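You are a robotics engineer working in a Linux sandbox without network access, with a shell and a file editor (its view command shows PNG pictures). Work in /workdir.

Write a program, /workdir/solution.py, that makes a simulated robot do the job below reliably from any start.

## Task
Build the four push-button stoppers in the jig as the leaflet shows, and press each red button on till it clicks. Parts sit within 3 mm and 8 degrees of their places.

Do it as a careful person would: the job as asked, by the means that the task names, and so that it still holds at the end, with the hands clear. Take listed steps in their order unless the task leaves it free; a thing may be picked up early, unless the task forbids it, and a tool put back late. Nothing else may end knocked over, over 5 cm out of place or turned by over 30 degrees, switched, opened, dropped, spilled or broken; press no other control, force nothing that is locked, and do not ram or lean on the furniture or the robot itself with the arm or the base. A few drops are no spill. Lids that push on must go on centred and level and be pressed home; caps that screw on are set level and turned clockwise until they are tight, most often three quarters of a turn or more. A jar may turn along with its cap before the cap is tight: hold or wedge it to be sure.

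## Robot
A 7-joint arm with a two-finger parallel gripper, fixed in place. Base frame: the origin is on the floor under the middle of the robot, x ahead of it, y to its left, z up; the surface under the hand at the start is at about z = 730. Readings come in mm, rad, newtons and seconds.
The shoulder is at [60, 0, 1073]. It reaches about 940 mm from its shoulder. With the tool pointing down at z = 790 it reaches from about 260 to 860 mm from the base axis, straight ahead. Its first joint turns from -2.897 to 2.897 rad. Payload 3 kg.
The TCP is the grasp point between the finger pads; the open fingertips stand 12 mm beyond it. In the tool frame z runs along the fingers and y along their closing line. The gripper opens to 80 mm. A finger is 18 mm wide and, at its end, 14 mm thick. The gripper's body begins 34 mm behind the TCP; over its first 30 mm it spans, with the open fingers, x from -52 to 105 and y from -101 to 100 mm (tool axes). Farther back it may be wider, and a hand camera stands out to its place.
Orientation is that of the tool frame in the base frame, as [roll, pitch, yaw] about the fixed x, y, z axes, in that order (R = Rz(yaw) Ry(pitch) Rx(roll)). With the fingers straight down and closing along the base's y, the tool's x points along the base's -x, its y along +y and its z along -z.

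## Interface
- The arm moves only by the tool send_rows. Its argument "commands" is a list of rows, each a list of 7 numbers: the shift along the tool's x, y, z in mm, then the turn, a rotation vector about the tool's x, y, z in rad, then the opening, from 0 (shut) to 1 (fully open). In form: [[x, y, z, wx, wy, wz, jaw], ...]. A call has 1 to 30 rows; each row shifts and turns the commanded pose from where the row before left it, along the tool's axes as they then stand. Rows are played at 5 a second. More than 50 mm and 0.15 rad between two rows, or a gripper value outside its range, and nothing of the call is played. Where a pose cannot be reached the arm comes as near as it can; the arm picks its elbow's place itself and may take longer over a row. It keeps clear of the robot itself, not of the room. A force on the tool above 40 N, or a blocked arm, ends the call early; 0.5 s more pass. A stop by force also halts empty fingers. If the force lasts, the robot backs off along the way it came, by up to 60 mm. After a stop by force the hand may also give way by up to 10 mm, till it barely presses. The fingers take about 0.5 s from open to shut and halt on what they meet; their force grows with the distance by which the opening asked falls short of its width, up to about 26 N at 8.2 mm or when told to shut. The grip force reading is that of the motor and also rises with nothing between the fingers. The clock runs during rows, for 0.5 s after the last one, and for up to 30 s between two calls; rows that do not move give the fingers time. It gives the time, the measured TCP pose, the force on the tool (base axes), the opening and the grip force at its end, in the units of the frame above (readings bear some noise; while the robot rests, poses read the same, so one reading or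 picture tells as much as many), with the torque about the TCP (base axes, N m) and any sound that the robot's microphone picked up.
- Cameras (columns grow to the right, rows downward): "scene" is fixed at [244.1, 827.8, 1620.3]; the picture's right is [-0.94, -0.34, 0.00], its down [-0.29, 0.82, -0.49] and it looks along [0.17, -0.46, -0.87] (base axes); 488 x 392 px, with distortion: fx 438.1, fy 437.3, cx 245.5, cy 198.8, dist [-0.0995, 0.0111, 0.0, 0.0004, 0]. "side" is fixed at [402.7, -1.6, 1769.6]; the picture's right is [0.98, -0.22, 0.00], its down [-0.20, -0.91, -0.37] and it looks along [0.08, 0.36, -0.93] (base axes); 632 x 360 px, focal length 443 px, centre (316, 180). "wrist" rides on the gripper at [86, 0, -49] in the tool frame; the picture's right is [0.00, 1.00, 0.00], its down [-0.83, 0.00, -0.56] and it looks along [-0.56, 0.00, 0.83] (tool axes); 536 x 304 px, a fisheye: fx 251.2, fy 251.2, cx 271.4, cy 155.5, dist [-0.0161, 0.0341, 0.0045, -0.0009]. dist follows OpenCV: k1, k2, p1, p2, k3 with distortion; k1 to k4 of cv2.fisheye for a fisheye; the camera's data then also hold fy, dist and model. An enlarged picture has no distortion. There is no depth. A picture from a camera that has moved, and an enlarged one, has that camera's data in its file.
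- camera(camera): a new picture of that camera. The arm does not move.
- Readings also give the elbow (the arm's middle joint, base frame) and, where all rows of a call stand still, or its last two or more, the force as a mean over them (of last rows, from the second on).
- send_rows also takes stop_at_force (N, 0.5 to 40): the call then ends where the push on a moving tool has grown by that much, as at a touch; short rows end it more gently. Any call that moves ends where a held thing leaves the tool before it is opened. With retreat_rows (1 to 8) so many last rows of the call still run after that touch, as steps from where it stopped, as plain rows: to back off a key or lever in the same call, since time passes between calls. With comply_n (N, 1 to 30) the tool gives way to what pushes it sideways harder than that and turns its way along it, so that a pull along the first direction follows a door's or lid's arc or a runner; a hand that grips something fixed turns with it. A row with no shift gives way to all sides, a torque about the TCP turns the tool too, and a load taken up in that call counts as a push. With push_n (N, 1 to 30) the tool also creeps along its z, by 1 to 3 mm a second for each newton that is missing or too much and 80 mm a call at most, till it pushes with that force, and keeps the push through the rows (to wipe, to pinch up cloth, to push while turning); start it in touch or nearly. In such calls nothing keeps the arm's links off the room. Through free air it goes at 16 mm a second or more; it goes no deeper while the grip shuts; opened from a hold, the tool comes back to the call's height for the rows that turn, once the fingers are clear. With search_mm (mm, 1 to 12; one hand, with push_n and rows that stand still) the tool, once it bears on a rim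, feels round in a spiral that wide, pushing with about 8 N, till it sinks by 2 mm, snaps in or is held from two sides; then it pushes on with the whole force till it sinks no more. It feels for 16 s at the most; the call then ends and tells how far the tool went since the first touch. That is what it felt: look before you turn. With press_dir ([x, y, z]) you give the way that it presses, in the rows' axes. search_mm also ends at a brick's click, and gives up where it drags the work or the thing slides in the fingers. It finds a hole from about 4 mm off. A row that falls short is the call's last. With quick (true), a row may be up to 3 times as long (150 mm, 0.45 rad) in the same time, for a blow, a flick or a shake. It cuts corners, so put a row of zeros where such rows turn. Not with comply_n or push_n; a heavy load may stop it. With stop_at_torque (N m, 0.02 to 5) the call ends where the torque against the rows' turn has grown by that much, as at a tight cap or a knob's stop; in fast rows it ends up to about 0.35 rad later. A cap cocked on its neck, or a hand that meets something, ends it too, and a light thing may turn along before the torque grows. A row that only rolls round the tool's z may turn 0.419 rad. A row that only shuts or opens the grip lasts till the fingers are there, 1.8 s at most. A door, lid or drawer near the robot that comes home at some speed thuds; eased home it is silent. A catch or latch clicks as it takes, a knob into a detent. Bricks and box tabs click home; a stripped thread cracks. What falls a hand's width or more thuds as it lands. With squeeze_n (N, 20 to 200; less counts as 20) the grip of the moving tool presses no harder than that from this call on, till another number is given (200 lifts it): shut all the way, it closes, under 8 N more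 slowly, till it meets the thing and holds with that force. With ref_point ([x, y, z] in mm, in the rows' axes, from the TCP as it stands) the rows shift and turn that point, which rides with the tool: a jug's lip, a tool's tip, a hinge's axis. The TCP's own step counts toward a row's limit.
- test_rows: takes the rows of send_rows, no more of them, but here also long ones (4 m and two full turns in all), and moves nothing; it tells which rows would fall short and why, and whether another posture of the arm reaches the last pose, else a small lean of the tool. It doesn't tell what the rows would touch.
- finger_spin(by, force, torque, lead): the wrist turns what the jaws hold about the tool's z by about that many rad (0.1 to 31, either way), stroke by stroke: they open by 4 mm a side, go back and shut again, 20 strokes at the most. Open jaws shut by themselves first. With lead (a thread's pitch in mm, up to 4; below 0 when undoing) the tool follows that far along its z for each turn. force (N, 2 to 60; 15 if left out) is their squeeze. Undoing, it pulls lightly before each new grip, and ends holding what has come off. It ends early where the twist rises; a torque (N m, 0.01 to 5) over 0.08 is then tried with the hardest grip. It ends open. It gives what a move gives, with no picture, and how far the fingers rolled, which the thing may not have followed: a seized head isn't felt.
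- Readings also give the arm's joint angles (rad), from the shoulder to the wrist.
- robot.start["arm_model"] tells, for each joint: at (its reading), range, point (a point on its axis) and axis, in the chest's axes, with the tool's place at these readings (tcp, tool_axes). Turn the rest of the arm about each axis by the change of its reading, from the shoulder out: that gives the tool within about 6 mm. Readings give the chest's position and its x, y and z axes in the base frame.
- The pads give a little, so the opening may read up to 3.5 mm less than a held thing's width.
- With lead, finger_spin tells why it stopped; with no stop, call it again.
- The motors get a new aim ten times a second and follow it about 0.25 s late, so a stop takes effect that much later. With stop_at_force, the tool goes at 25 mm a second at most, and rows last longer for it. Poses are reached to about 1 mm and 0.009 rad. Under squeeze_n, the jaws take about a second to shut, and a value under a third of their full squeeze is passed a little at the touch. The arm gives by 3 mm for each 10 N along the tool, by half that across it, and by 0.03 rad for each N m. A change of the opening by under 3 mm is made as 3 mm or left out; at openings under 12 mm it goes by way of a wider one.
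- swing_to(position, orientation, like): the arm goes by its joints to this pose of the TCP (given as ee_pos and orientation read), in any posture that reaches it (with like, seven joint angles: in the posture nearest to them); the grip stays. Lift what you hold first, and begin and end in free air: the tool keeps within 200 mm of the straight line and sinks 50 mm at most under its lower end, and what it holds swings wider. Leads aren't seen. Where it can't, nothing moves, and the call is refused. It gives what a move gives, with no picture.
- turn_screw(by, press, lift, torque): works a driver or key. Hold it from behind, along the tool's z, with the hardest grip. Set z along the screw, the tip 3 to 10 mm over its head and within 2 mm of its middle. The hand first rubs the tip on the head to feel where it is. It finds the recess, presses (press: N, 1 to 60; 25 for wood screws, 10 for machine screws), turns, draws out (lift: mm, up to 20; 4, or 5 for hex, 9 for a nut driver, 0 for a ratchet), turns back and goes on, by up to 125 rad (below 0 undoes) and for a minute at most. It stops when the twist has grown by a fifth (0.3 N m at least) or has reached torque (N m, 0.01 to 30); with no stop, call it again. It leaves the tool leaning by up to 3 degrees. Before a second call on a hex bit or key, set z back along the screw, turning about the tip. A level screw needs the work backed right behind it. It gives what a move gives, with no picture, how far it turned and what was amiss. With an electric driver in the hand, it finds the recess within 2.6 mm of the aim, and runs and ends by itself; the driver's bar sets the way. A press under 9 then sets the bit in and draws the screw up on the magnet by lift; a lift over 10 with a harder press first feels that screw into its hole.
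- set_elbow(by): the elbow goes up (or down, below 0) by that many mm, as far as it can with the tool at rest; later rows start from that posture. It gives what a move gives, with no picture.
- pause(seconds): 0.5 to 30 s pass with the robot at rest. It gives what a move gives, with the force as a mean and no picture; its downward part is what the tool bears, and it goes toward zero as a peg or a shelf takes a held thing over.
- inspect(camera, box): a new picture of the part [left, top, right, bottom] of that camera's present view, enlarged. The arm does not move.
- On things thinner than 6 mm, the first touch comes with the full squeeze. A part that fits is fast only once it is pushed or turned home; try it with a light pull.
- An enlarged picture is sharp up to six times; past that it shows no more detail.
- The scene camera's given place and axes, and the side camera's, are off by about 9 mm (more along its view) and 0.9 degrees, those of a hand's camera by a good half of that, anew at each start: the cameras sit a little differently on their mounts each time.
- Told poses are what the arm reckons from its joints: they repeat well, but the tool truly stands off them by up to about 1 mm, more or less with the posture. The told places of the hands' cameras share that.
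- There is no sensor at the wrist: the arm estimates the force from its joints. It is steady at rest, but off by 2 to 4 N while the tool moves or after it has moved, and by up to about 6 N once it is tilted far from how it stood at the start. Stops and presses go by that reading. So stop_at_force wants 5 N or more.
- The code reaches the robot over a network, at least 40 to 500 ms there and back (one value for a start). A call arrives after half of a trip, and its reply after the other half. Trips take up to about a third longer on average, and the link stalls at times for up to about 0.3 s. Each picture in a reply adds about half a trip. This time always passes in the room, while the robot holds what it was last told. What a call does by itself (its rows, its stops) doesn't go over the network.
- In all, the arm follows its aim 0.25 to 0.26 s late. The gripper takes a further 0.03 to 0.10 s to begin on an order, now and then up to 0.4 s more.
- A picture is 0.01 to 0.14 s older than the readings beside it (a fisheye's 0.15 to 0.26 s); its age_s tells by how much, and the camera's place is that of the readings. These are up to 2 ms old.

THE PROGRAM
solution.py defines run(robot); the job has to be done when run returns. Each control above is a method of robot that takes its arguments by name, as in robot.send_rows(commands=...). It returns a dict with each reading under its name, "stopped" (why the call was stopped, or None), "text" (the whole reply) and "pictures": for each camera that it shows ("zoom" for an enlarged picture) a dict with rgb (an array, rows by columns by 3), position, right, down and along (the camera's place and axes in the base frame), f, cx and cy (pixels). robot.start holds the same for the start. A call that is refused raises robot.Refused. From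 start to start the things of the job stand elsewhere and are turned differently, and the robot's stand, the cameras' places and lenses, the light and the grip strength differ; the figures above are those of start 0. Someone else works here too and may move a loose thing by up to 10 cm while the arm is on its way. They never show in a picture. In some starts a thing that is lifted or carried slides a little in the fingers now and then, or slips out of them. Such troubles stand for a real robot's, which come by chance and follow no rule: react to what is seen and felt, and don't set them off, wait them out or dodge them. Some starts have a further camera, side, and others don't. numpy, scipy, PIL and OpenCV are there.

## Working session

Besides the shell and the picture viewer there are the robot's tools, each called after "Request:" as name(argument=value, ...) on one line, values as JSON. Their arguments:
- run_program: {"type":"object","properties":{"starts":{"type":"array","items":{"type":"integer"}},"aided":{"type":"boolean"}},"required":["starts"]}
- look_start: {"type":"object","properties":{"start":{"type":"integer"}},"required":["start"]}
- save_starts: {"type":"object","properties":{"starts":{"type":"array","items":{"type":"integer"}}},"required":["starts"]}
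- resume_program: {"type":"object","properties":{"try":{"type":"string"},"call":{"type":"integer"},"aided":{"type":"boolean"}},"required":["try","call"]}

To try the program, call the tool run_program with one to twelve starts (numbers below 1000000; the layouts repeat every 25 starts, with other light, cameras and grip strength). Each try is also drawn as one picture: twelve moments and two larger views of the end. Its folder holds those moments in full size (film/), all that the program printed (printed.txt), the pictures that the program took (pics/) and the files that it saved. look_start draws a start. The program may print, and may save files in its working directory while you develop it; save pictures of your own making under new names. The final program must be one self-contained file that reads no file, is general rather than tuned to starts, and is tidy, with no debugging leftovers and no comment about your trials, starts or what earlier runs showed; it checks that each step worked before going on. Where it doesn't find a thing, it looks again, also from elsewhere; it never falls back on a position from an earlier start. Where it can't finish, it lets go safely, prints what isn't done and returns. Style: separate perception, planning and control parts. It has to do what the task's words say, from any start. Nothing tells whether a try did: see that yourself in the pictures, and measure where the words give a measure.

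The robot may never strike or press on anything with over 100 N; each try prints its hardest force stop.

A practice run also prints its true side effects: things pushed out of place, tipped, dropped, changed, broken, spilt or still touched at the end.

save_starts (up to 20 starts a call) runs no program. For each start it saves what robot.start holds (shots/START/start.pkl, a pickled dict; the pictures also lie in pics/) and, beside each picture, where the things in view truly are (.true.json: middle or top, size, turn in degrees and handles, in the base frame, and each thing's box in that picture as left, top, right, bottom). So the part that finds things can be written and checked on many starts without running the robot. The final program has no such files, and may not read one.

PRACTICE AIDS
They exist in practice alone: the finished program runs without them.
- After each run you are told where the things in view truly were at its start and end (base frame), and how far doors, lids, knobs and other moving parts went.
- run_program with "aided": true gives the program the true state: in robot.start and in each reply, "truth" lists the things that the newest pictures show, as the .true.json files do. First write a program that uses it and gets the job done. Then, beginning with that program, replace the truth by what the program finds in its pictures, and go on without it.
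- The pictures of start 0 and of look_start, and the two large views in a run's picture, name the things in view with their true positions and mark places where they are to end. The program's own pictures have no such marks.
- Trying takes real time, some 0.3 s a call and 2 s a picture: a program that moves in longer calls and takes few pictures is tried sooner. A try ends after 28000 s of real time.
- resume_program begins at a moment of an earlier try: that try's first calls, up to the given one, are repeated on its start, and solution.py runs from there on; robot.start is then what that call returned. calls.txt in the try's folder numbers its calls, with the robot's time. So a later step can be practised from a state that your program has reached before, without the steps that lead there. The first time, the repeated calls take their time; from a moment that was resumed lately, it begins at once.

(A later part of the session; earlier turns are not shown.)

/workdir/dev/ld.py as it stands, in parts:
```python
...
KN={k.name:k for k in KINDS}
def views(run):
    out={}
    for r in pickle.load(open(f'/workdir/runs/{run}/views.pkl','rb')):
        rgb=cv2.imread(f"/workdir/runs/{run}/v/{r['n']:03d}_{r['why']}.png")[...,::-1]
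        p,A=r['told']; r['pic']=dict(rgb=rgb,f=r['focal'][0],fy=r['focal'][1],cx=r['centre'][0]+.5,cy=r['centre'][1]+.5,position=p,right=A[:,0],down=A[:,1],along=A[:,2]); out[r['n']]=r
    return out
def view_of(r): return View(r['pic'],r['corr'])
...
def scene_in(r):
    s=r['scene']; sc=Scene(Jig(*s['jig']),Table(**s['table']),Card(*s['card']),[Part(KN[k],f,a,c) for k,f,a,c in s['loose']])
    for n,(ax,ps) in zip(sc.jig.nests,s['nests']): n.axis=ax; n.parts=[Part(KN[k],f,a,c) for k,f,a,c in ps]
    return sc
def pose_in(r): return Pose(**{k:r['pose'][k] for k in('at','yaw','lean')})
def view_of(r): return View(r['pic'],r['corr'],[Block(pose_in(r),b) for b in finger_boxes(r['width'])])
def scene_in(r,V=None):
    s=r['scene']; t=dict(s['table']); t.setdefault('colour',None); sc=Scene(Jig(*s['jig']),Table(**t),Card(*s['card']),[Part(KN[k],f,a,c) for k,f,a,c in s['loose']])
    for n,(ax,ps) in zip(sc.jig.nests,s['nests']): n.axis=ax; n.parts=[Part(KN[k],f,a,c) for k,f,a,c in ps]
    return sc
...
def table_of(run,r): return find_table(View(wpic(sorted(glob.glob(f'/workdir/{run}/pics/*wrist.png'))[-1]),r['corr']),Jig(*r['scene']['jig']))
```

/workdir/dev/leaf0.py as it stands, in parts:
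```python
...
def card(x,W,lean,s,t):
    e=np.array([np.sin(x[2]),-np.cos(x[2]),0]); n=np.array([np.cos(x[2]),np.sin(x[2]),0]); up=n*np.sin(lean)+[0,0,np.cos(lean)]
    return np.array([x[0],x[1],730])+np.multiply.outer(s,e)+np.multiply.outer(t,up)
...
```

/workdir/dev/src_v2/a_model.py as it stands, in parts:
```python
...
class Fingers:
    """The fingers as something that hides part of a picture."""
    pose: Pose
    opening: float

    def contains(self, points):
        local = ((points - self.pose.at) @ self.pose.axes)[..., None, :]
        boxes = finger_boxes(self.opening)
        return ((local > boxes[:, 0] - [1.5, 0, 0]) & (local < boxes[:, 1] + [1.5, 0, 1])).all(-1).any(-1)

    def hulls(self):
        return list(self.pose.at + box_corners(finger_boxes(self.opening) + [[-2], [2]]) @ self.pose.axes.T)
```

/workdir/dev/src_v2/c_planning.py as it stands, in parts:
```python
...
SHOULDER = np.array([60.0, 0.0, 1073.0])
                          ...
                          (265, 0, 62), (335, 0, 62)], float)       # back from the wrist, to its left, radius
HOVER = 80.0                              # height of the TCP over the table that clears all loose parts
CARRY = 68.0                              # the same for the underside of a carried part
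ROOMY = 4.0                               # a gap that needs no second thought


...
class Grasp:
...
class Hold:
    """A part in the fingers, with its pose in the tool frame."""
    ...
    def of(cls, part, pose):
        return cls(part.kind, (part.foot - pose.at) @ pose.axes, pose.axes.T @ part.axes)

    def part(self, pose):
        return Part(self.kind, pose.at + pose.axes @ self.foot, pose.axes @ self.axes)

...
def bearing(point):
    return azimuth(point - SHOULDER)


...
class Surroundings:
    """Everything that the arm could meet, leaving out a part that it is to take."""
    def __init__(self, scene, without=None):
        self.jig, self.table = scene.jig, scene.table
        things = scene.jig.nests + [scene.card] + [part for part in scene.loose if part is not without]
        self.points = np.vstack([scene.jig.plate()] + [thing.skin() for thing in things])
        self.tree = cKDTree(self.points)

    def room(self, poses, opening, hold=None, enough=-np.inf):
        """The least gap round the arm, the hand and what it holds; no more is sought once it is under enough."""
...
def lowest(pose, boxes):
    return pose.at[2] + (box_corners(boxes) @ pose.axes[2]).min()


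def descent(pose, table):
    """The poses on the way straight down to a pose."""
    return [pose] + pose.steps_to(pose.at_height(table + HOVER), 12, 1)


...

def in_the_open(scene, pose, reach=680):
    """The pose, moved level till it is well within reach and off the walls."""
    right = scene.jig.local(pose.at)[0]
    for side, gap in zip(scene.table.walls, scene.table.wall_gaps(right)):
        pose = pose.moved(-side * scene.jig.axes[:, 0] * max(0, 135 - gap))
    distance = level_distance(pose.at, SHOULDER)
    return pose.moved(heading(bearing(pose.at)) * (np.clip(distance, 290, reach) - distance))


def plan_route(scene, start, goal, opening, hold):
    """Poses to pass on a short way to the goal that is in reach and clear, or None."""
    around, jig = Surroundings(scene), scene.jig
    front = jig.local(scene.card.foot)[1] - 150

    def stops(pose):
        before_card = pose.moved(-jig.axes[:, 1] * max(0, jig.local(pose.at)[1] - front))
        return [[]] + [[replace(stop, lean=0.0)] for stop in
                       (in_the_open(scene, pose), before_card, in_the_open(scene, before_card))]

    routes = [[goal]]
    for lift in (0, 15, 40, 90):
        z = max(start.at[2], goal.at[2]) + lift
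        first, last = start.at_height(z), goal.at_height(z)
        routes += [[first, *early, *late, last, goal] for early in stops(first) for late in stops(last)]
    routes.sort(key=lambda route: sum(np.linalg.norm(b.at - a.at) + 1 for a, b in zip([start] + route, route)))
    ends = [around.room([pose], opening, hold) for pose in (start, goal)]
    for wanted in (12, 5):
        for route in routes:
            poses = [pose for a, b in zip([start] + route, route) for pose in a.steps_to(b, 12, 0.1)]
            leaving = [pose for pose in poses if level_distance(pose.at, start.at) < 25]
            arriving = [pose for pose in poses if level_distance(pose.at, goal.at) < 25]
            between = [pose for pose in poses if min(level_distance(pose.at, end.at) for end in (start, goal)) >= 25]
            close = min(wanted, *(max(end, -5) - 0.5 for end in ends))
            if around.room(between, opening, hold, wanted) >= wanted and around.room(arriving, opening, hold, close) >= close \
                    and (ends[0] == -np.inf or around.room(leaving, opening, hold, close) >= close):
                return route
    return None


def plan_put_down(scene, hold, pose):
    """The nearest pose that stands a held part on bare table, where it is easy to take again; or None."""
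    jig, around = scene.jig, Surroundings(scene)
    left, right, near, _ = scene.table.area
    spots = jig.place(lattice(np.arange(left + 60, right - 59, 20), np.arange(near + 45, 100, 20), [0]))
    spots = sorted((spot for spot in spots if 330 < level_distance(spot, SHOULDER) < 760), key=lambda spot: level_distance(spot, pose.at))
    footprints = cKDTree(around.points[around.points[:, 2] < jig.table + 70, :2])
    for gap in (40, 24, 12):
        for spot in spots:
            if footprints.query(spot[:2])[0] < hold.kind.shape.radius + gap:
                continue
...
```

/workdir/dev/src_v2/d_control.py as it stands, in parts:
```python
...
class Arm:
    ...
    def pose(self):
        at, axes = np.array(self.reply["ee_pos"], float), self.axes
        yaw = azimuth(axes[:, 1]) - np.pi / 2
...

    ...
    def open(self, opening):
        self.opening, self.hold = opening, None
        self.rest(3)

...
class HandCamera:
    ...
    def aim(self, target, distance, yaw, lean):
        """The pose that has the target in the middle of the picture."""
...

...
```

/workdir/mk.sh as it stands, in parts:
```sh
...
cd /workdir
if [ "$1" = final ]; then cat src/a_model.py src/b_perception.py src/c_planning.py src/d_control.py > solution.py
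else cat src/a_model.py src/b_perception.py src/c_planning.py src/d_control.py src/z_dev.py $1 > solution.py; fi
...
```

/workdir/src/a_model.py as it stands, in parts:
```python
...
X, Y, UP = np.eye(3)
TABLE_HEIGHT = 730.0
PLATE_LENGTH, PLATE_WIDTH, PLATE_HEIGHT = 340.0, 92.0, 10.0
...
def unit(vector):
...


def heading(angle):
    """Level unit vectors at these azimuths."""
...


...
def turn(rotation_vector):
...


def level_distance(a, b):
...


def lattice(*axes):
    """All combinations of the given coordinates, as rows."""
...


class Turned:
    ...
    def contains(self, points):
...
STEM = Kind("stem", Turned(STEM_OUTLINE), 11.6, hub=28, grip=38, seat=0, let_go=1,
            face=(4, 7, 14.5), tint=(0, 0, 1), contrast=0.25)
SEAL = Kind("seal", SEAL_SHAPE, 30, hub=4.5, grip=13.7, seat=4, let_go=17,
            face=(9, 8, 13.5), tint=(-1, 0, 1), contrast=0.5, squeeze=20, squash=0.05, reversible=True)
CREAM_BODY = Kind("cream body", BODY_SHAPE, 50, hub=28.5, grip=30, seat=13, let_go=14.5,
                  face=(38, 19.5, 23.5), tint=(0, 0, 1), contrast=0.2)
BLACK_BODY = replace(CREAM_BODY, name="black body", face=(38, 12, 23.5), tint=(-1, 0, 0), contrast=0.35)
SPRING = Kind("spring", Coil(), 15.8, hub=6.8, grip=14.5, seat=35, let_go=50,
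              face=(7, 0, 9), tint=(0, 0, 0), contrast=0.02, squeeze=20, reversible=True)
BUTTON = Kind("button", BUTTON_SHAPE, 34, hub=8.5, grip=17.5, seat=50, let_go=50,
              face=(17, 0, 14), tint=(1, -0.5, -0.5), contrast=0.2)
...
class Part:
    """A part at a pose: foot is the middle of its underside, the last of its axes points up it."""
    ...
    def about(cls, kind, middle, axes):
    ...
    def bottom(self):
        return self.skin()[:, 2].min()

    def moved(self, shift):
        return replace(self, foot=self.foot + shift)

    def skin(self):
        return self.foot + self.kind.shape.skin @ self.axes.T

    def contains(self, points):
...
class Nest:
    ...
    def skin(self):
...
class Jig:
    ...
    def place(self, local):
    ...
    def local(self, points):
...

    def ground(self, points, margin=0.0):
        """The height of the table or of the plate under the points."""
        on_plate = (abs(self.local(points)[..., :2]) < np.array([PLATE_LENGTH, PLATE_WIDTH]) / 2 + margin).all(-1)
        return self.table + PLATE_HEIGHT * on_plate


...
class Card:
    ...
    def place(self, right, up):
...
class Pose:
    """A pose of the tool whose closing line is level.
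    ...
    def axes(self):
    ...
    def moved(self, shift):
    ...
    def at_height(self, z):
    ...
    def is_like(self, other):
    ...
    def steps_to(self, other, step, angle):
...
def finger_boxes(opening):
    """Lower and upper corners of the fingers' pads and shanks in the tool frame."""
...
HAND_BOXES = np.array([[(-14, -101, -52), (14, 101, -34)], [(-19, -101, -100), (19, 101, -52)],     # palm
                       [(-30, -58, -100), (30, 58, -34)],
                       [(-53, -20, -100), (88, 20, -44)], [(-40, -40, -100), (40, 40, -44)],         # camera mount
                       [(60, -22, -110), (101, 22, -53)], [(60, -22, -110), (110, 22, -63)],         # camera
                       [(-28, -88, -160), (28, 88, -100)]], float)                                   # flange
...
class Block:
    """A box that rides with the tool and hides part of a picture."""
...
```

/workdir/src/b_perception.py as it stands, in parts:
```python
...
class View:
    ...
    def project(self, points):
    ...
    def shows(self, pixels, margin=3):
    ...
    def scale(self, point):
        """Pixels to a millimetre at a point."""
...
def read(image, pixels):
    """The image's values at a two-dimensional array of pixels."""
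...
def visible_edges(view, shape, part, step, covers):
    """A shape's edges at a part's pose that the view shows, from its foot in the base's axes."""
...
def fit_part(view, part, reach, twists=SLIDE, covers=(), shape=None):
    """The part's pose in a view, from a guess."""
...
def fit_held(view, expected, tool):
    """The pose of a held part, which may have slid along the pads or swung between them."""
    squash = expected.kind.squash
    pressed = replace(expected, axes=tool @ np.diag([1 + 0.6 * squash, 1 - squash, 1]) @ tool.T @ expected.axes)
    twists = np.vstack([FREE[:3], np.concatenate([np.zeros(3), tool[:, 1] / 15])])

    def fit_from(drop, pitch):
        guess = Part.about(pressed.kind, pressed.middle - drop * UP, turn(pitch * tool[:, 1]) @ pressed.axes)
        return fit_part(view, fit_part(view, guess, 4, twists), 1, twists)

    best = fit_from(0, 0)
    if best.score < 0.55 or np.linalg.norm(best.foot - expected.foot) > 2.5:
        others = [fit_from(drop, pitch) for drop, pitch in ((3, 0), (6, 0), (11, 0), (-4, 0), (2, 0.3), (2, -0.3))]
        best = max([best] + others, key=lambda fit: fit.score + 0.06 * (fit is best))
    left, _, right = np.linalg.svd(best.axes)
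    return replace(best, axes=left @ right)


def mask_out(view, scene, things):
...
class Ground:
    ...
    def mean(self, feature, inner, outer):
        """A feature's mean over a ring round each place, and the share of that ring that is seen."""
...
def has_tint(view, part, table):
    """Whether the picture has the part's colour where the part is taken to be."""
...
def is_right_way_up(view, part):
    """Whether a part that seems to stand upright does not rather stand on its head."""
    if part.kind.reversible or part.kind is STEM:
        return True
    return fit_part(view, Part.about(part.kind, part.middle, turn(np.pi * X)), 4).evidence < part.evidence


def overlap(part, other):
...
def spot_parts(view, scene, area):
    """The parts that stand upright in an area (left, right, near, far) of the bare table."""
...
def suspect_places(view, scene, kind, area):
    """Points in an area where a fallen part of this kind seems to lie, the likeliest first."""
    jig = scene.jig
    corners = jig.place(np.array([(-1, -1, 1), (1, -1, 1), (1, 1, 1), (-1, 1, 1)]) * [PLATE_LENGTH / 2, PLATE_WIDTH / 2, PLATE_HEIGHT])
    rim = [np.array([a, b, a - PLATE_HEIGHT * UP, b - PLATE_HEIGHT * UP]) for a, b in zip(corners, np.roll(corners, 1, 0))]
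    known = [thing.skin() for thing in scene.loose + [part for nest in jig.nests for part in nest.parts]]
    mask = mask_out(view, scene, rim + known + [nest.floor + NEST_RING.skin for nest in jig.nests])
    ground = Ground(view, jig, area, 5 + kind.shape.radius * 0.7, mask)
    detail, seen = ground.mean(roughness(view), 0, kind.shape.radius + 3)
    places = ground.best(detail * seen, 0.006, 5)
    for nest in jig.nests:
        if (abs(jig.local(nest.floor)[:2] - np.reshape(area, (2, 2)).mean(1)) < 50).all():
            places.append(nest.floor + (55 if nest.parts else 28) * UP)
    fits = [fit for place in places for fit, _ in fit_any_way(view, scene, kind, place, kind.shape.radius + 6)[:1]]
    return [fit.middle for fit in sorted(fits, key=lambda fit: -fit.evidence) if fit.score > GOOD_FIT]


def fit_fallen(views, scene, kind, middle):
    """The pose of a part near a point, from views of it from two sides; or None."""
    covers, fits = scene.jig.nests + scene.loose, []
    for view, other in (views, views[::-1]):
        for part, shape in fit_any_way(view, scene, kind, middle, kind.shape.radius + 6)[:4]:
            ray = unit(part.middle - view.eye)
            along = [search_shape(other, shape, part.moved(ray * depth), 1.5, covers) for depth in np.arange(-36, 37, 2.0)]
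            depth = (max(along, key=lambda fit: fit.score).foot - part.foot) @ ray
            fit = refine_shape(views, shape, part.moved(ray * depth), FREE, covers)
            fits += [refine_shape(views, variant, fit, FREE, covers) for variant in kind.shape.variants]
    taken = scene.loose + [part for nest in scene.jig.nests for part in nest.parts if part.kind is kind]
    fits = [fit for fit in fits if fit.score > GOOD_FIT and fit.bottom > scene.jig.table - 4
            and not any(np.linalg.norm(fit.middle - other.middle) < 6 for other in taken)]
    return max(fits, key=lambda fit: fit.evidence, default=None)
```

View /workdir/start0/pics/000_scene.png

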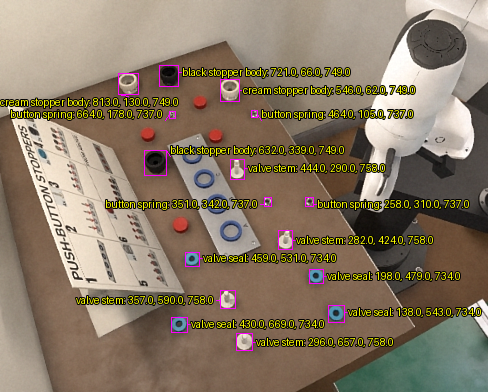

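View /workdir/runs/015_start0/v/029_read_leaflet.png

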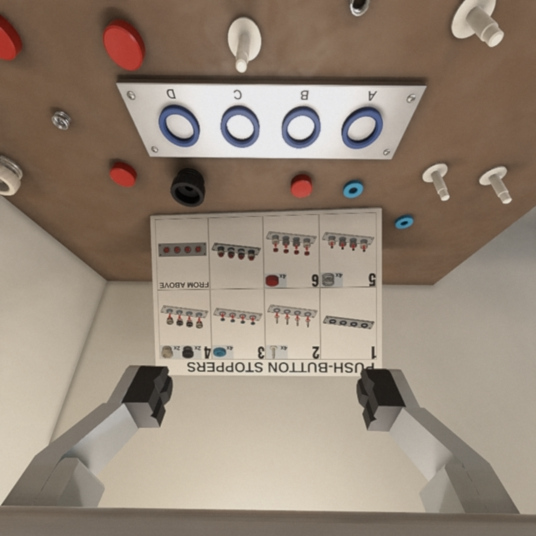

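View /workdir/runs/015_start0/film.png

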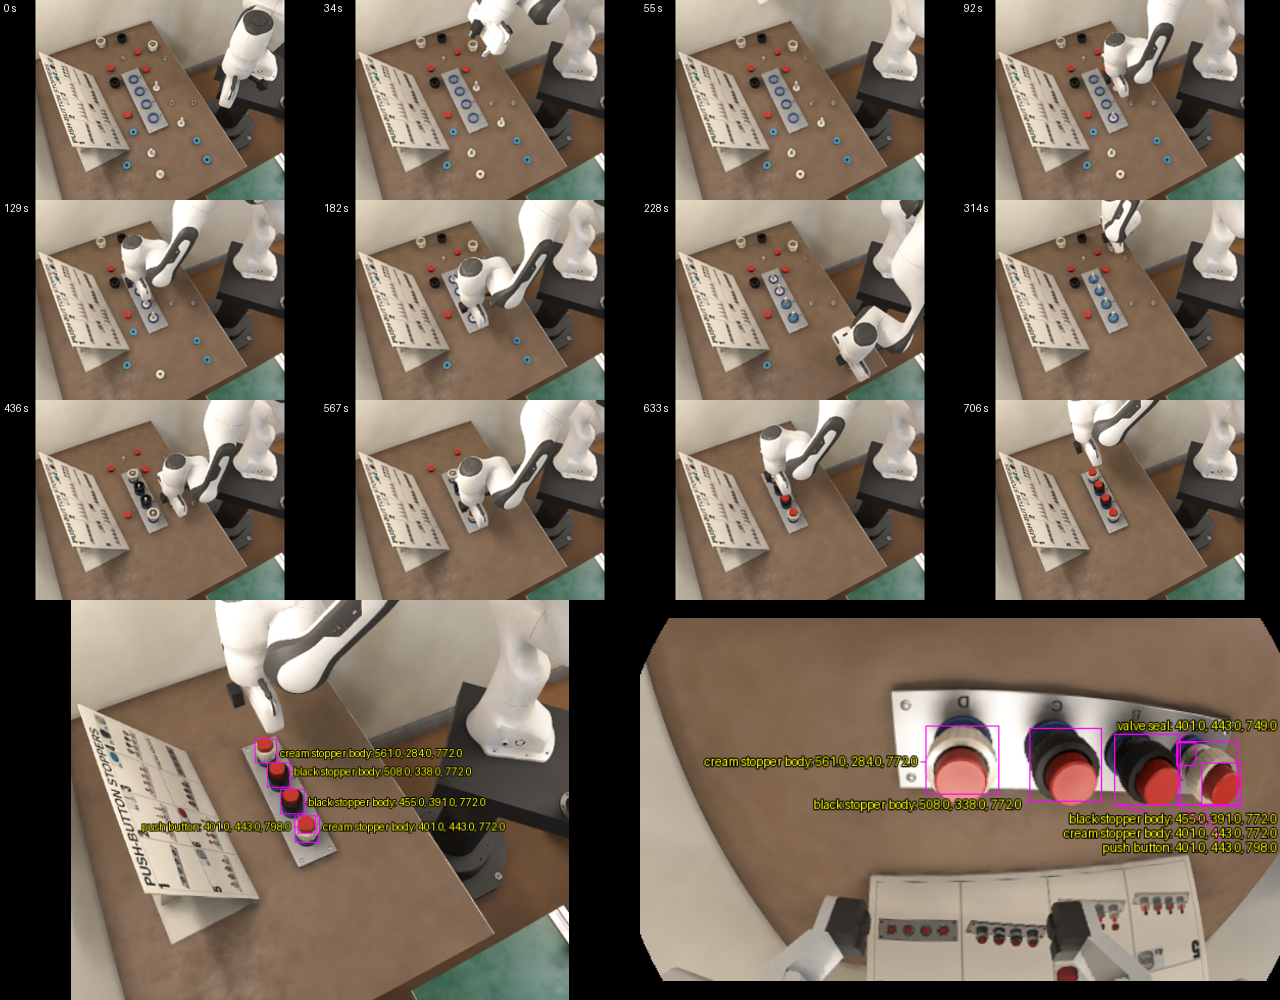

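```bash
cd /workdir; cat dev/t_hold.py; nproc; cat > dev/t_conf.py <<'EOF'
exec(open('dev/ld.py').read())
import collections
ST=collections.defaultdict(list)
ORDER=lambda ps:ps
for run in sorted(glob.glob(f'runs/{sys.argv[1]}*')):
    V=views(run[5:]); N=sorted(V)
    for i,n in enumerate(N):
        r=V[n]
        if r['why']!='confirm' or i+1>=len(N): continue
        sc=scene_in(r); nxt=scene_in(V[N[i+1]])
        js=[j for j in range(4) if len(nxt.jig.nests[j].parts)>len(sc.jig.nests[j].parts)]
        if not js: continue
        j=js[0]; nest=sc.jig.nests[j]; kind=nxt.jig.nests[j].parts[-1].kind; v=view_of(r)
        p=fit_part(v,Part(kind,nest.axis+kind.seat*UP),3,covers=[nest]); ST['pos '+kind.name].append((p.score,level_distance(p.foot,nest.floor)))
        if kind is not STEM and kind is not BUTTON:
            for dz in (4,8,14):
                q=fit_part(v,Part(kind,nest.axis+(kind.seat-dz)*UP),3,covers=[nest]); ST[f'off{dz} '+kind.name].append((q.score,level_distance(q.foot,nest.floor)))
        nest.parts.append(p)
        for k2 in {STEM:[SEAL],SEAL:[CREAM_BODY],CREAM_BODY:[SPRING],BLACK_BODY:[SPRING],SPRING:[BUTTON]}.get(kind,[]):
            q=fit_part(v,Part(k2,nest.axis+k2.seat*UP),3,covers=[nest]); ST['neg '+k2.name].append((q.score,level_distance(q.foot,nest.floor)))
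for k in sorted(ST): a=np.array(ST[k]); print(k,len(a),*[np.percentile(a[:,i],[0,10,50,90,100]).round(2) for i in range(2)])
EOF
python3 dev/t_conf.py 015
```

```text
exec(open('dev/ld.py').read())
import collections
for run in sorted(glob.glob(f'runs/{sys.argv[1]}*')):
    V=views(run[5:]); out=collections.defaultdict(list)
    for n,r in V.items():
        if r['why']!='check_hold': continue
        v=view_of(r); pose=Pose(**{k:r['pose'][k] for k in('at','yaw','lean')}); h=Hold(KN[r['hold'][0]],*r['hold'][1:]); e=h.part(pose); F=Fingers(pose,r['width'])
        tool=pose.axes; q=e.kind.squash; pr=replace(e,axes=tool@np.diag([1+.6*q,1-q,1])@tool.T@e.axes)
        tw=np.vstack([np.eye(6)[:3],np.r_[0,0,0,tool[:,1]/15]])
        p=fit_part(v,pr,3,tw,[F])
        for _ in range(3): p=max((refine_shape(v,s,p,tw,[F]) for s in p.kind.shape.variants),key=lambda f:f.score)
        d=(p.foot-e.foot)@tool; ax=p.axes[:,2]@tool
        out[e.kind.name.split()[-1]].append(f"{n}({d[0]:.1f},{d[1]+h.foot[1]:.1f},{d[2]:.1f},{np.degrees(ax[0]):.0f}°,{p.score:.2f})")
    print(run)
    for k in out: print('  ',k,*out[k])
2
neg button 24 [0.27 0.29 0.37 0.46 0.59] [1.63 1.85 2.85 3.34 4.25]
neg cream body 24 [0.04 0.05 0.07 0.1  0.1 ] [1.82 2.26 3.88 4.78 4.92]
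neg seal 24 [0.34 0.36 0.41 0.48 0.55] [4.01 4.2  4.58 4.85 5.01]
neg spring 24 [0.3  0.32 0.38 0.48 0.54] [0.9  2.08 3.27 4.08 4.22]
off14 black body 12 [0.3  0.36 0.39 0.49 0.56] [2.41 2.5  2.93 3.72 3.99]
off14 cream body 12 [0.16 0.17 0.19 0.21 0.21] [2.42 2.48 3.21 3.48 4.77]
off14 seal 24 [0. 0. 0. 0. 0.] [0.12 0.21 0.42 0.65 0.94]
off14 spring 24 [0. 0. 0. 0. 0.] [0.13 0.32 0.68 0.95 1.04]
off4 black body 12 [0.35 0.39 0.42 0.52 0.53] [2.11 2.5  3.08 3.83 4.1 ]
off4 cream body 12 [0.24 0.24 0.26 0.28 0.29] [2.8  2.98 3.4  3.9  3.93]
off4 seal 24 [0.39 0.4  0.43 0.46 0.47] [0.68 1.33 1.98 3.22 3.67]
off4 spring 24 [0.53 0.56 0.6  0.66 0.76] [0.22 0.74 2.26 3.58 3.81]
off8 black body 12 [0.32 0.33 0.35 0.51 0.58] [0.65 0.78 2.09 3.73 4.11]
off8 cream body 12 [0.15 0.16 0.19 0.21 0.24] [1.16 1.21 2.25 4.11 4.2 ]
off8 seal 24 [0.18 0.25 0.33 0.42 0.46] [0.16 0.71 2.26 4.1  4.35]
off8 spring 24 [0.55 0.57 0.63 0.68 0.77] [0.6  0.85 1.63 2.98 3.47]
pos black body 12 [0.57 0.67 0.71 0.75 0.75] [0.34 0.54 0.87 1.08 1.17]
pos button 18 [0.62 0.67 0.78 0.92 0.93] [0.15 0.18 0.55 1.32 1.55]
pos cream body 12 [0.48 0.63 0.69 0.72 0.73] [0.1  0.31 0.56 1.06 1.13]
pos seal 24 [0.77 0.8  0.84 0.86 0.87] [0.16 0.43 0.77 1.13 1.65]
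pos spring 24 [0.61 0.62 0.68 0.73 0.75] [0.25 0.49 0.93 1.55 1.97]
pos stem 24 [0.65 0.68 0.73 0.75 0.76] [0.12 0.16 0.39 0.73 1.01]
```

```bash
cd /workdir; time python3 dev/t_surv.py 015; cat > /tmp/t1.py <<'EOF'
exec(open('dev/ld.py').read())
ims=[]
for run,kind,loc in (('015_start0',BUTTON,(-50,94)),('015_start4',BUTTON,(231,-177)),('015_start6',SPRING,(66,78)),('015_start10',SPRING,(420,158))):
    V=views(run); N=[n for n in V if V[n]['why']=='look_over'][:8]; T=table_of('runs/'+run,V[N[0]])
    for n in N:
        sc=scene_in(V[n]); sc.table=T; v=view_of(V[n]); f=sc.jig.place([*loc,0])
        u=v.project(f+8*UP)
        if not v.shows(u,15): continue
        p=fit_part(v,Part(kind,f),4); q=fit_part(v,Part.about(kind,p.middle,turn(np.pi*X)),4)
        print(run,n,round(p.score,2),round(p.evidence),has_tint(v,p,T),'inv',round(q.score,2),round(q.evidence),round(v.scale(f),2))
        c=cv2.getRectSubPix(np.ascontiguousarray(v.rgb[...,::-1]),(70,70),tuple(map(float,u))); ims.append(cv2.resize(c,None,fx=3,fy=3,interpolation=cv2.INTER_CUBIC))
while len(ims)%6: ims.append(ims[0]*0)
cv2.imwrite('/tmp/a.png',np.vstack([np.hstack(ims[i:i+6]) for i in range(0,len(ims),6)]))
EOF
python3 /tmp/t1.py
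```

```text
runs/015_start0 19 [2, 2, 4, 4, 3, 4] new [] lost [('button', [-50.0, 94.0])] 14
runs/015_start1 20 [2, 2, 4, 4, 4, 4] new [] lost [] 12
runs/015_start10 21 [2, 2, 4, 4, 4, 5] new [('spring', [420.0, 158.0], np.float64(0.56))] lost [] 11
runs/015_start2 20 [2, 2, 4, 4, 4, 4] new [] lost [] 13
runs/015_start4 19 [2, 2, 4, 4, 3, 4] new [] lost [('button', [231.0, -177.0])] 12
runs/015_start6 20 [2, 2, 4, 4, 4, 4] new [('stem', [-339.0, -122.0], np.float64(0.77))] lost [] 14
seal 64 [0.67 0.74 0.84 0.99] [0.96 0.98 1.05 1.13] [0.76 0.78 0.85 0.93]
stem 64 [0.73 0.77 0.86 0.93] [0.33 0.43 0.59 1.01] [0.01 0.02 0.03 0.09]
black body 31 [0.5  0.68 0.77 0.86] [0.67 0.91 1.08 1.17] [0.04 0.05 0.06 0.15]
spring 78 [0.5  0.64 0.74 1.  ] [0. 0. 0. 0.] [0.02 0.03 0.05 0.96]
cream body 35 [0.68 0.72 0.76 0.83] [0.22 0.32 0.43 0.63] [0.03 0.03 0.05 0.09]
button 46 [0.57 0.67 0.82 0.93] [0.33 0.56 0.7  0.8 ] [0.48 0.74 0.88 1.01]
015_start0 35 0.89 81 True inv 0.86 89 0.9
015_start0 36 0.85 87 True inv 0.79 86 1.08
015_start0 38 0.81 66 True inv 0.8 75 0.91
015_start0 39 0.81 79 True inv 0.73 73 1.08
015_start4 29 0.64 57 True inv 0.65 72 1.27
015_start4 32 0.73 78 True inv 0.7 81 1.21
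015_start6 35 0.51 17 True inv 0.5 16 0.91
015_start6 36 0.5 18 True inv 0.52 23 1.09
015_start6 38 0.48 11 True inv 0.54 20 0.92
015_start6 39 0.56 28 True inv 0.51 18 1.09
015_start6 41 0.55 28 True inv 0.58 33 1.0
015_start10 42 0.46 10 True inv 0.46 11 1.09
real	1m20.175s
user	1m19.686s
sys	0m2.106s
```

View /tmp/a.png

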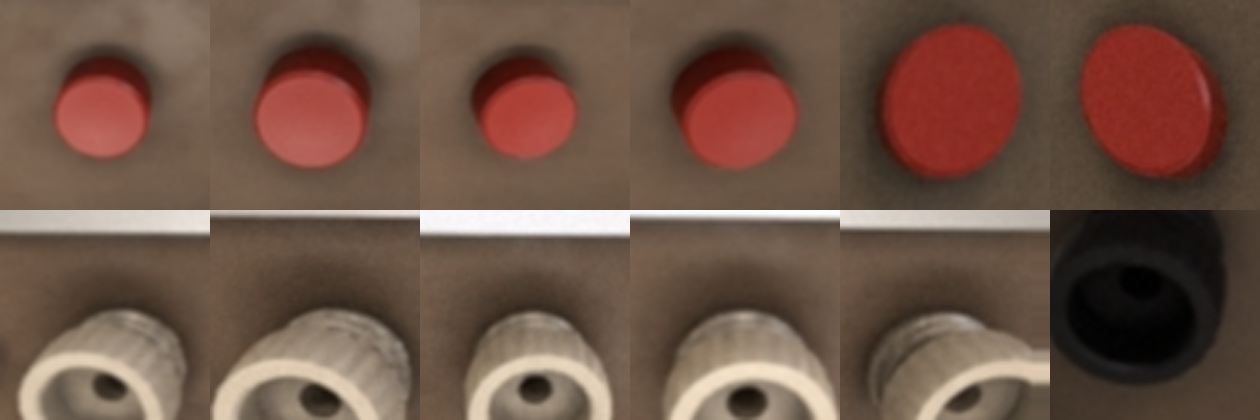

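```bash
cd /workdir; cat > dev/t_hold.py <<'EOF'
exec(open('dev/ld.py').read())
import collections
ST=collections.defaultdict(list)
for run in sorted(glob.glob(f'runs/{sys.argv[1]}*')):
    V=views(run[5:])
    for n,r in V.items():
        if r['why']!='check_hold': continue
        v=view_of(r); pose=pose_in(r); h=Hold(KN[r['hold'][0]],*r['hold'][1:]); e=h.part(pose); tool=pose.axes
        p=fit_held(v,e,tool); d=(p.middle-e.middle)@tool
        ST[e.kind.name].append((d[0],((p.middle-pose.at)@tool)[1],d[2],np.degrees(p.axes[:,2]@tool[:,0]),p.score))
        if np.linalg.norm(d)>2.5 or p.score<.5 or p.tilt>.06: print(run,n,e.kind.name,np.round(ST[e.kind.name][-1],2))
for k in sorted(ST): a=np.array(ST[k]); print(k,len(a),*[np.percentile(a[:,i],[0,50,100]).round(2) for i in range(5)])
EOF
time python3 dev/t_hold.py 015
```

```text
runs/015_start0 334 spring [ 2.24 -0.38 -1.13 -0.48  0.61]
runs/015_start1 199 seal [ 1.59  0.03 -1.09 -1.01  0.48]
runs/015_start1 353 spring [ 2.98  0.19 -1.04 -0.18  0.62]
runs/015_start10 307 spring [ 2.57 -0.01 -0.97 -0.81  0.59]
runs/015_start2 286 spring [ 3.38  0.53 -1.12 -0.74  0.67]
runs/015_start2 323 spring [ 2.39  0.53 -1.22 -0.28  0.6 ]
runs/015_start4 196 cream body [-0.79  0.1  -0.05  0.5   0.49]
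black body 12 [-0.33  0.21  1.12] [-0.29  0.25  1.17] [-1.21 -0.32  0.3 ] [-0.38 -0.07  0.2 ] [0.67 0.76 0.82]
button 24 [-1.21 -0.13  0.54] [-0.53  0.06  0.71] [-0.75 -0.23  0.68] [-0.19  0.1   0.53] [0.69 0.86 0.92]
cream body 12 [-1.05  0.1   0.83] [-0.19  0.17  0.93] [-0.64 -0.08  0.28] [-0.2  -0.02  0.5 ] [0.49 0.7  0.73]
seal 25 [-1.95 -1.21  1.59] [-0.44  0.17  0.93] [-1.09  0.27  1.6 ] [-3.26 -0.36  0.11] [0.48 0.79 0.94]
spring 24 [-0.45  1.32  3.38] [-0.56  0.16  0.7 ] [-1.22 -0.62  0.54] [-0.81  0.31  1.29] [0.56 0.61 0.67]
stem 24 [-0.97  0.02  0.77] [-0.59  0.26  1.14] [-0.97 -0.07  0.6 ] [-0.83 -0.33  0.56] [0.64 0.72 0.81]
real	0m40.357s
user	0m39.998s
sys	0m0.628s
```

```bash
cd /workdir; python3 - <<'EOF'
import re
p='src/a_model.py'; s=open(p).read()
s=s.replace('''        return self.skin()[:, 2].min()

''','''        return self.skin()[:, 2].min()

    @property
    def astray(self):
        """Whether the part does anything but stand upright on the table."""
        return self.tilt > 0.07 or self.foot[2] > TABLE_HEIGHT + 6

''')
s=s.replace('''    def ground(self, points, margin=0.0):
        """The height of the table or of the plate under the points."""
        on_plate = (abs(self.local(points)[..., :2]) < np.array([PLATE_LENGTH, PLATE_WIDTH]) / 2 + margin).all(-1)
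        return self.table + PLATE_HEIGHT * on_plate
''','''    def built(self):
        return [part for nest in self.nests for part in nest.parts]
''')
open(p,'w').write(s)

p='src/b_perception.py'; s=open(p).read()
s=s.replace('''    left, _, right = np.linalg.svd(best.axes)
    return replace(best, axes=left @ right)
''','''    left, _, right = np.linalg.svd(best.axes)
    sight = unit(expected.middle - view.eye)          # one view tells little about depth
    return replace(best, axes=left @ right).moved(-0.7 * sight * ((best.middle - expected.middle) @ sight))
''')
s=s.replace("known = [thing.skin() for thing in scene.loose + [part for nest in jig.nests for part in nest.parts]]","known = [part.skin() for part in scene.loose + jig.built()]")
s=s.replace("taken = scene.loose + [part for nest in scene.jig.nests for part in nest.parts if part.kind is kind]","taken = scene.loose + [part for part in scene.jig.built() if part.kind is kind]")
s=s.replace("turn(np.pi * X)), 4).evidence < part.evidence","turn(np.pi * X)), 4).score < part.score + 0.05")
open(p,'w').write(s)

p='src/c_planning.py'; s=open(p).read()
s=s.replace('''HOVER = 80.0                              # height of the TCP over the table that clears all loose parts
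CARRY = 68.0                              # the same for the underside of a carried part
ROOMY = 4.0                               # a gap that needs no second thought
''','''CARRY = 74.0                              # height of a carried part's underside over the table
ROOMY = 4.0                               # a gap that needs no second thought
LANE = 95.0                               # parts are carried past the nests this far before or behind them
LEANS = np.radians([0, -15, 15, -25, 25, 35, -35, -45, -52])
''')
s=s.replace('''    opening: float
    room: float = 0.0

''','''    opening: float
    room: float = 0.0

    @property
    def above(self):
        """Where the hand looks at the part from, and lifts it to."""
        return self.pose.moved(max(TABLE_HEIGHT + CARRY - self.part.bottom, 25) * UP)

''')
a=s.index('def descent('); b=s.index('def in_the_open')
s=s[:a]+'''def way_down(top, pose):
    return [pose] + pose.steps_to(top, 12, 1)


def would_grip(pose, part):
    """Whether the pads cover enough of the band by which a part is held, and miss a stem's foot."""
    axis = part.axes[:, 2]
    band = part.foot + np.outer(part.kind.hub + np.arange(-4, 5), axis)
    covered = Block(pose, np.array([(-8, -5, -9), (8, 5, 11)])).contains(band).sum()
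    return covered >= 4 and not (part.kind is STEM and axis @ pose.axes[:, 2] > 0.25)


def left_to_right(hold):
    """The tilt that a held part keeps when the tool has leaned as far as it can to stand it up."""
    return min(hold.part(Pose(np.zeros(3), 0.0, lean)).tilt for lean in LEANS)


def grasp_options(scene, part, lean):
    """Ways to take a part with the tool leaning so far, each with how much speaks against it."""
    kind, axis = part.kind, part.axes[:, 2]
    offsets = [(0, 0)]                        # ahead and up, from the middle of the grip
    if part.astray:
        offsets = lattice([0, -5, 5], [0, 3, 7, 11])
    elif lean:
        offsets.append(min(6, kind.shape.height / 3) * np.array([-np.sign(lean), 0.6 * (kind.grip > 25)]))
    for yaw in bearing(part.foot) + np.radians(np.arange(-95, 215, 5 if abs(lean) > 0.4 or part.astray else 10)):
        askew = abs(axis @ heading(yaw + np.pi / 2))
        if askew > 0.15:
            continue
        centred = Pose(part.foot + (kind.hub * axis if part.tilt > 0.4 else kind.grip * axis * np.sign(axis[2])), yaw, lean)
        centred = centred.moved(UP * max(0, scene.jig.table + 1.5 - lowest(centred, finger_boxes(0))))
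        handicap = abs(yaw - scene.jig.facing) * (0.3 if lean else 1) + 3 * (lean != 0) + 4 * abs(lean)
        if part.astray:
            handicap += 40 * askew + 25 * max(0, left_to_right(Hold.of(part, centred)) - 0.25)
        for ahead, up in offsets:
            pose = centred.moved(ahead * heading(yaw) + up * UP)
            if would_grip(pose, part) or not part.astray:
                tried = sum(pose.is_like(other) for other in scene.failed)
                for spare in (18, 9):
                    yield Grasp(part, pose, kind.width + spare), handicap + 0.3 * np.hypot(ahead, up) + (spare < 12) + 6 * tried


def plan_grasp(scene, part, leans=LEANS):
    """The best grasp: with room round it, little turning, and the tool upright or ready to right the part; or None."""
    around = Surroundings(scene, without=part)
    best, best_merit = None, -np.inf
    for lean in leans:
        for grasp, handicap in sorted(grasp_options(scene, part, lean), key=lambda option: option[1]):
            needed = max(1.0, (best_merit + handicap) / 2)
            if needed < 8:
                grasp.room = around.room(way_down(grasp.above, grasp.pose), grasp.opening, enough=needed)
                if grasp.room > needed:
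                    best, best_merit = grasp, 2 * min(grasp.room, 8) - handicap
        if best and not part.astray and best.room > (ROOMY if lean == 0 else 6):
            break
    return best


def choose_grasp(scene, kind, near):
    """The grasp of a known part of a kind, one that is astray first and else the handiest; or None."""
    parts = sorted((part for part in scene.loose if part.kind is kind),
                   key=lambda part: (not part.astray, level_distance(part.foot, near)))
    for part in parts:
        grasp = plan_grasp(scene, part, LEANS if part.astray else [0])
        if grasp and (part.astray or grasp.room > ROOMY):
            return grasp
    return max(filter(None, (plan_grasp(scene, part) for part in parts)), key=lambda grasp: grasp.room, default=None)


def choose_clearing(scene, kind):
    """The grasp of a part that stands close by one of this kind, or None."""
    pairs = [(level_distance(part.middle, other.middle), other) for part in scene.loose for other in scene.loose
             if part.kind is kind and other is not part]
    grasps = (plan_grasp(scene, other) for distance, other in sorted(pairs, key=lambda pair: pair[0]) if distance < 120)
    return next(filter(None, grasps), None)


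'''+s[b:]
a=s.index('def plan_route')
s=s[:a]+'''def plan_route(scene, start, goal, opening, hold):
    """Poses to pass on a short way to the goal that is in reach and clear, or None.

    A held part is carried over bare table where that can be done.
    """
    around, jig = Surroundings(scene), scene.jig
    front = jig.local(scene.card.foot)[1] - 150

    def at_depth(pose, away):
        return pose.moved(jig.axes[:, 1] * (away - jig.local(pose.at)[1]))

    def stops(pose):
        before_card = at_depth(pose, min(jig.local(pose.at)[1], front))
        return [[]] + [[replace(stop, lean=0.0)] for stop in
                       (in_the_open(scene, pose), before_card, in_the_open(scene, before_card))]

    def cost(route):
        legs = [(a.at, b.at, np.linalg.norm(b.at - a.at)) for a, b in zip([start] + route, route)]
        total = sum(length + 1 for _, _, length in legs)
        if hold:
            track = np.vstack([np.linspace(a, b, int(length / 6) + 1) for a, b, length in legs if level_distance(a, b) > 1] + [goal.at])
            total += 20 * (around.footprints.query(track[:, :2])[0] < hold.kind.shape.radius + 8).sum()
        return total

    routes = [[goal]]
    for lift in (0, 15, 40, 90):
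        z = max(start.at[2], goal.at[2]) + lift
        first, last = start.at_height(z), goal.at_height(z)
        middles = [[*early, *late] for early in stops(first) for late in stops(last)]
        for away in (-LANE, LANE) if hold else ():
            middles += [[*early, at_depth(last, away)] for early in stops(first) + [[at_depth(first, away)]]]
        routes += [[first, *middle, last, goal] for middle in middles]
    routes.sort(key=cost)
    ends = [around.room([pose], opening, hold) for pose in (start, goal)]
    for wanted in (12, 5):
        for route in routes:
            poses = [pose for a, b in zip([start] + route, route) for pose in a.steps_to(b, 12, 0.1)]
            leaving = [pose for pose in poses if level_distance(pose.at, start.at) < 25]
            arriving = [pose for pose in poses if level_distance(pose.at, goal.at) < 25]
            between = [pose for pose in poses if min(level_distance(pose.at, end.at) for end in (start, goal)) >= 25]
            close = min(wanted, *(max(end, -5) - 0.5 for end in ends))
            if around.room(between, opening, hold, wanted) >= wanted and around.room(arriving, opening, hold, close) >= close \\
                    and (ends[0] == -np.inf or around.room(leaving, opening, hold, close) >= close):
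                return route
    return None


def resting_poses(hold):
    """Poses that set a held part down at the origin, those that leave it most nearly upright first."""
    options = []
    for lean in np.radians(np.arange(-55, 46, 2.5)):
        pose = Pose(np.zeros(3), 0.0, lean)
        part = hold.part(pose)
        height = max(-part.bottom, 1.5 - lowest(pose, finger_boxes(0)), 5.5 - lowest(pose, HAND_BOXES))
        options.append((part.tilt + (height + part.bottom) / 40, pose.at_height(height)))
    return [pose for _, pose in sorted(options, key=lambda option: option[0])]


def plan_put_down(scene, hold, pose):
    """The nearest pose that sets a held part on bare table, where it is easy to take again; or None."""
    jig, around = scene.jig, Surroundings(scene)
    left, right, near, _ = scene.table.area
    spots = jig.place(lattice(np.arange(left + 70, right - 69, 20), np.arange(near + 55, 100, 20), [0]))
    spots = sorted((spot for spot in spots if 330 < level_distance(spot, SHOULDER) < 760), key=lambda spot: level_distance(spot, pose.at))
    for rest in resting_poses(hold)[:13:4]:
        upright = hold.part(rest).tilt < 0.7
        for gap in (40, 24, 12):
            for spot in spots:
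                if around.footprints.query(spot[:2])[0] < hold.kind.shape.radius + gap:
                    continue
                yaws = [pose.yaw + swing + (bearing(spot) - bearing(pose.at)) * (pose.lean != 0) for swing in (0, 0.4, -0.4, 0.8, -0.8)]
                for yaw in yaws + [bearing(spot), bearing(spot) + np.pi / 2]:
                    goal = Pose(spot + rest.at, yaw, rest.lean)
                    goal = goal.moved((spot - hold.part(goal).middle) * [1, 1, 0])
                    if around.room(way_down(goal.moved(CARRY * UP), goal), hold.kind.width + 14, hold, 5) >= 5:
                        again = plan_grasp(scene, Part(hold.kind, spot), [0]) if upright else plan_grasp(scene, hold.part(goal))
                        if again and again.room > ROOMY:
                            return goal
                        break
    return None


def plan_looks(scene, point, aim):
    """Two poses from which the hand camera sees a point well, from different sides; aim gives a pose and its eye."""
    around, looks = Surroundings(scene), []
    for yaw, lean in lattice(bearing(point) + np.radians(np.arange(-90, 181, 30)), np.radians([0, -20, 20, 35, -40])):
        pose, eye = aim(yaw, lean)
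        if around.room([pose], 80, enough=12) >= 12:
            clear = around.tree.query(point + np.outer(np.arange(25, 130, 8), unit(eye - point)))[0].min()
            looks.append((min(clear, 22) / 30 - 0.3 * abs(lean) - 0.03 * abs(yaw - scene.jig.facing), unit(eye - point), pose))
    pairs = [(a[0] + b[0] + min(np.arccos(min(a[1] @ b[1], 1)), 0.9) * 2, a[2], b[2]) for i, a in enumerate(looks) for b in looks[:i]]
    return max(pairs, key=lambda pair: pair[0])[1:] if pairs else ()
'''
s=s.replace('''        self.tree = cKDTree(self.points)
''','''        self.tree = cKDTree(self.points)
        self.footprints = cKDTree(self.points[self.points[:, 2] < scene.jig.table + CARRY, :2])
''')
open(p,'w').write(s)
EOF
```

```text
(no output)
```

```bash
cd /workdir; sed -i 's/(kind.hub \* axis if part.tilt > 0.4 else kind.grip \* axis \* np.sign(axis\[2\]))/axis * (kind.hub if part.tilt > 0.4 else kind.grip)/' src/c_planning.py
cat > /tmp/t2.py <<'EOF'
exec(open('dev/ld.py').read())
import collections
ST=collections.defaultdict(list); ims=[]
def rough(v,p):
    px=np.clip(v.project(p.foot+p.kind.shape.flesh@p.axes.T),0,v.size-1); g=v.log.mean(-1); s=v.scale(p.foot)
    r=abs(cv2.GaussianBlur(g,(0,0),max(.5,.3*s))-cv2.GaussianBlur(g,(0,0),1.2*s)); a=read(r,px[None])[0]
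    return np.median(a),np.mean(a)
for run in sorted(glob.glob(f'runs/015*')):
    V=views(run[5:]); N=sorted(V); T=table_of(run,V[N[9]])
    for i,n in enumerate(N):
        r=V[n]
        if r['why']=='look_over' and i<16:
            sc=scene_in(r); sc.table=T; v=view_of(r); known=scene_in(V[N[16]]).loose
            for p in spot_parts(v,sc,T.area):
                if p.kind is SPRING: ST['table '+str(any(q.kind is SPRING and overlap(p,q) for q in known))].append((p.score,*rough(v,p)))
        if r['why']!='confirm' or i+1>=len(N): continue
        sc=scene_in(r); nxt=scene_in(V[N[i+1]])
        js=[j for j in range(4) if len(nxt.jig.nests[j].parts)>len(sc.jig.nests[j].parts)]
        if not js: continue
        j=js[0]; nest=sc.jig.nests[j]; kind=nxt.jig.nests[j].parts[-1].kind; v=view_of(r)
        if kind is SPRING: tag='pos '+nest.parts[-1].kind.name
        elif 'body' in kind.name: tag='neg '+kind.name; nest.parts.append(nxt.jig.nests[j].parts[-1])
        else: continue
        p=fit_part(v,Part(SPRING,nest.axis+SPRING.seat*UP),3,covers=[nest]); ST[tag].append((p.score,*rough(v,p),len(visible_edges(v,SPRING.shape.variants[0],p,.7,[nest])[0])))
        if j<2 and run[-1] in '014':
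            s=v.scale(p.foot); c=cv2.getRectSubPix(np.ascontiguousarray(v.rgb[...,::-1]),(int(45*s),int(45*s)),tuple(map(float,v.project(p.middle)))); ims.append(cv2.resize(c,(160,160),interpolation=cv2.INTER_AREA))
for k in sorted(ST): a=np.array(ST[k]); print(k,len(a),*[np.percentile(a[:,i],[0,50,100]).round(3) for i in range(a.shape[1])])
while len(ims)%8: ims.append(ims[0]*0)
cv2.imwrite('/tmp/a.png',np.vstack([np.hstack(ims[i:i+8]) for i in range(0,len(ims),8)]))
EOF
python3 /tmp/t2.py
```

```text
neg black body 12 [0.376 0.433 0.542] [0.036 0.047 0.061] [0.071 0.081 0.096] [197.  217.5 227. ]
neg cream body 12 [0.305 0.352 0.419] [0.022 0.029 0.041] [0.047 0.051 0.063] [186.  207.5 233. ]
pos black body 12 [0.612 0.667 0.726] [0.099 0.134 0.181] [0.182 0.202 0.237] [236. 246. 262.]
pos cream body 12 [0.61  0.69  0.752] [0.044 0.061 0.074] [0.089 0.106 0.118] [229. 254. 268.]
table False 5 [0.505 0.574 0.639] [0.019 0.025 0.056] [0.024 0.039 0.065]
table True 73 [0.614 0.743 1.   ] [0.05  0.116 0.26 ] [0.056 0.132 0.253]
```

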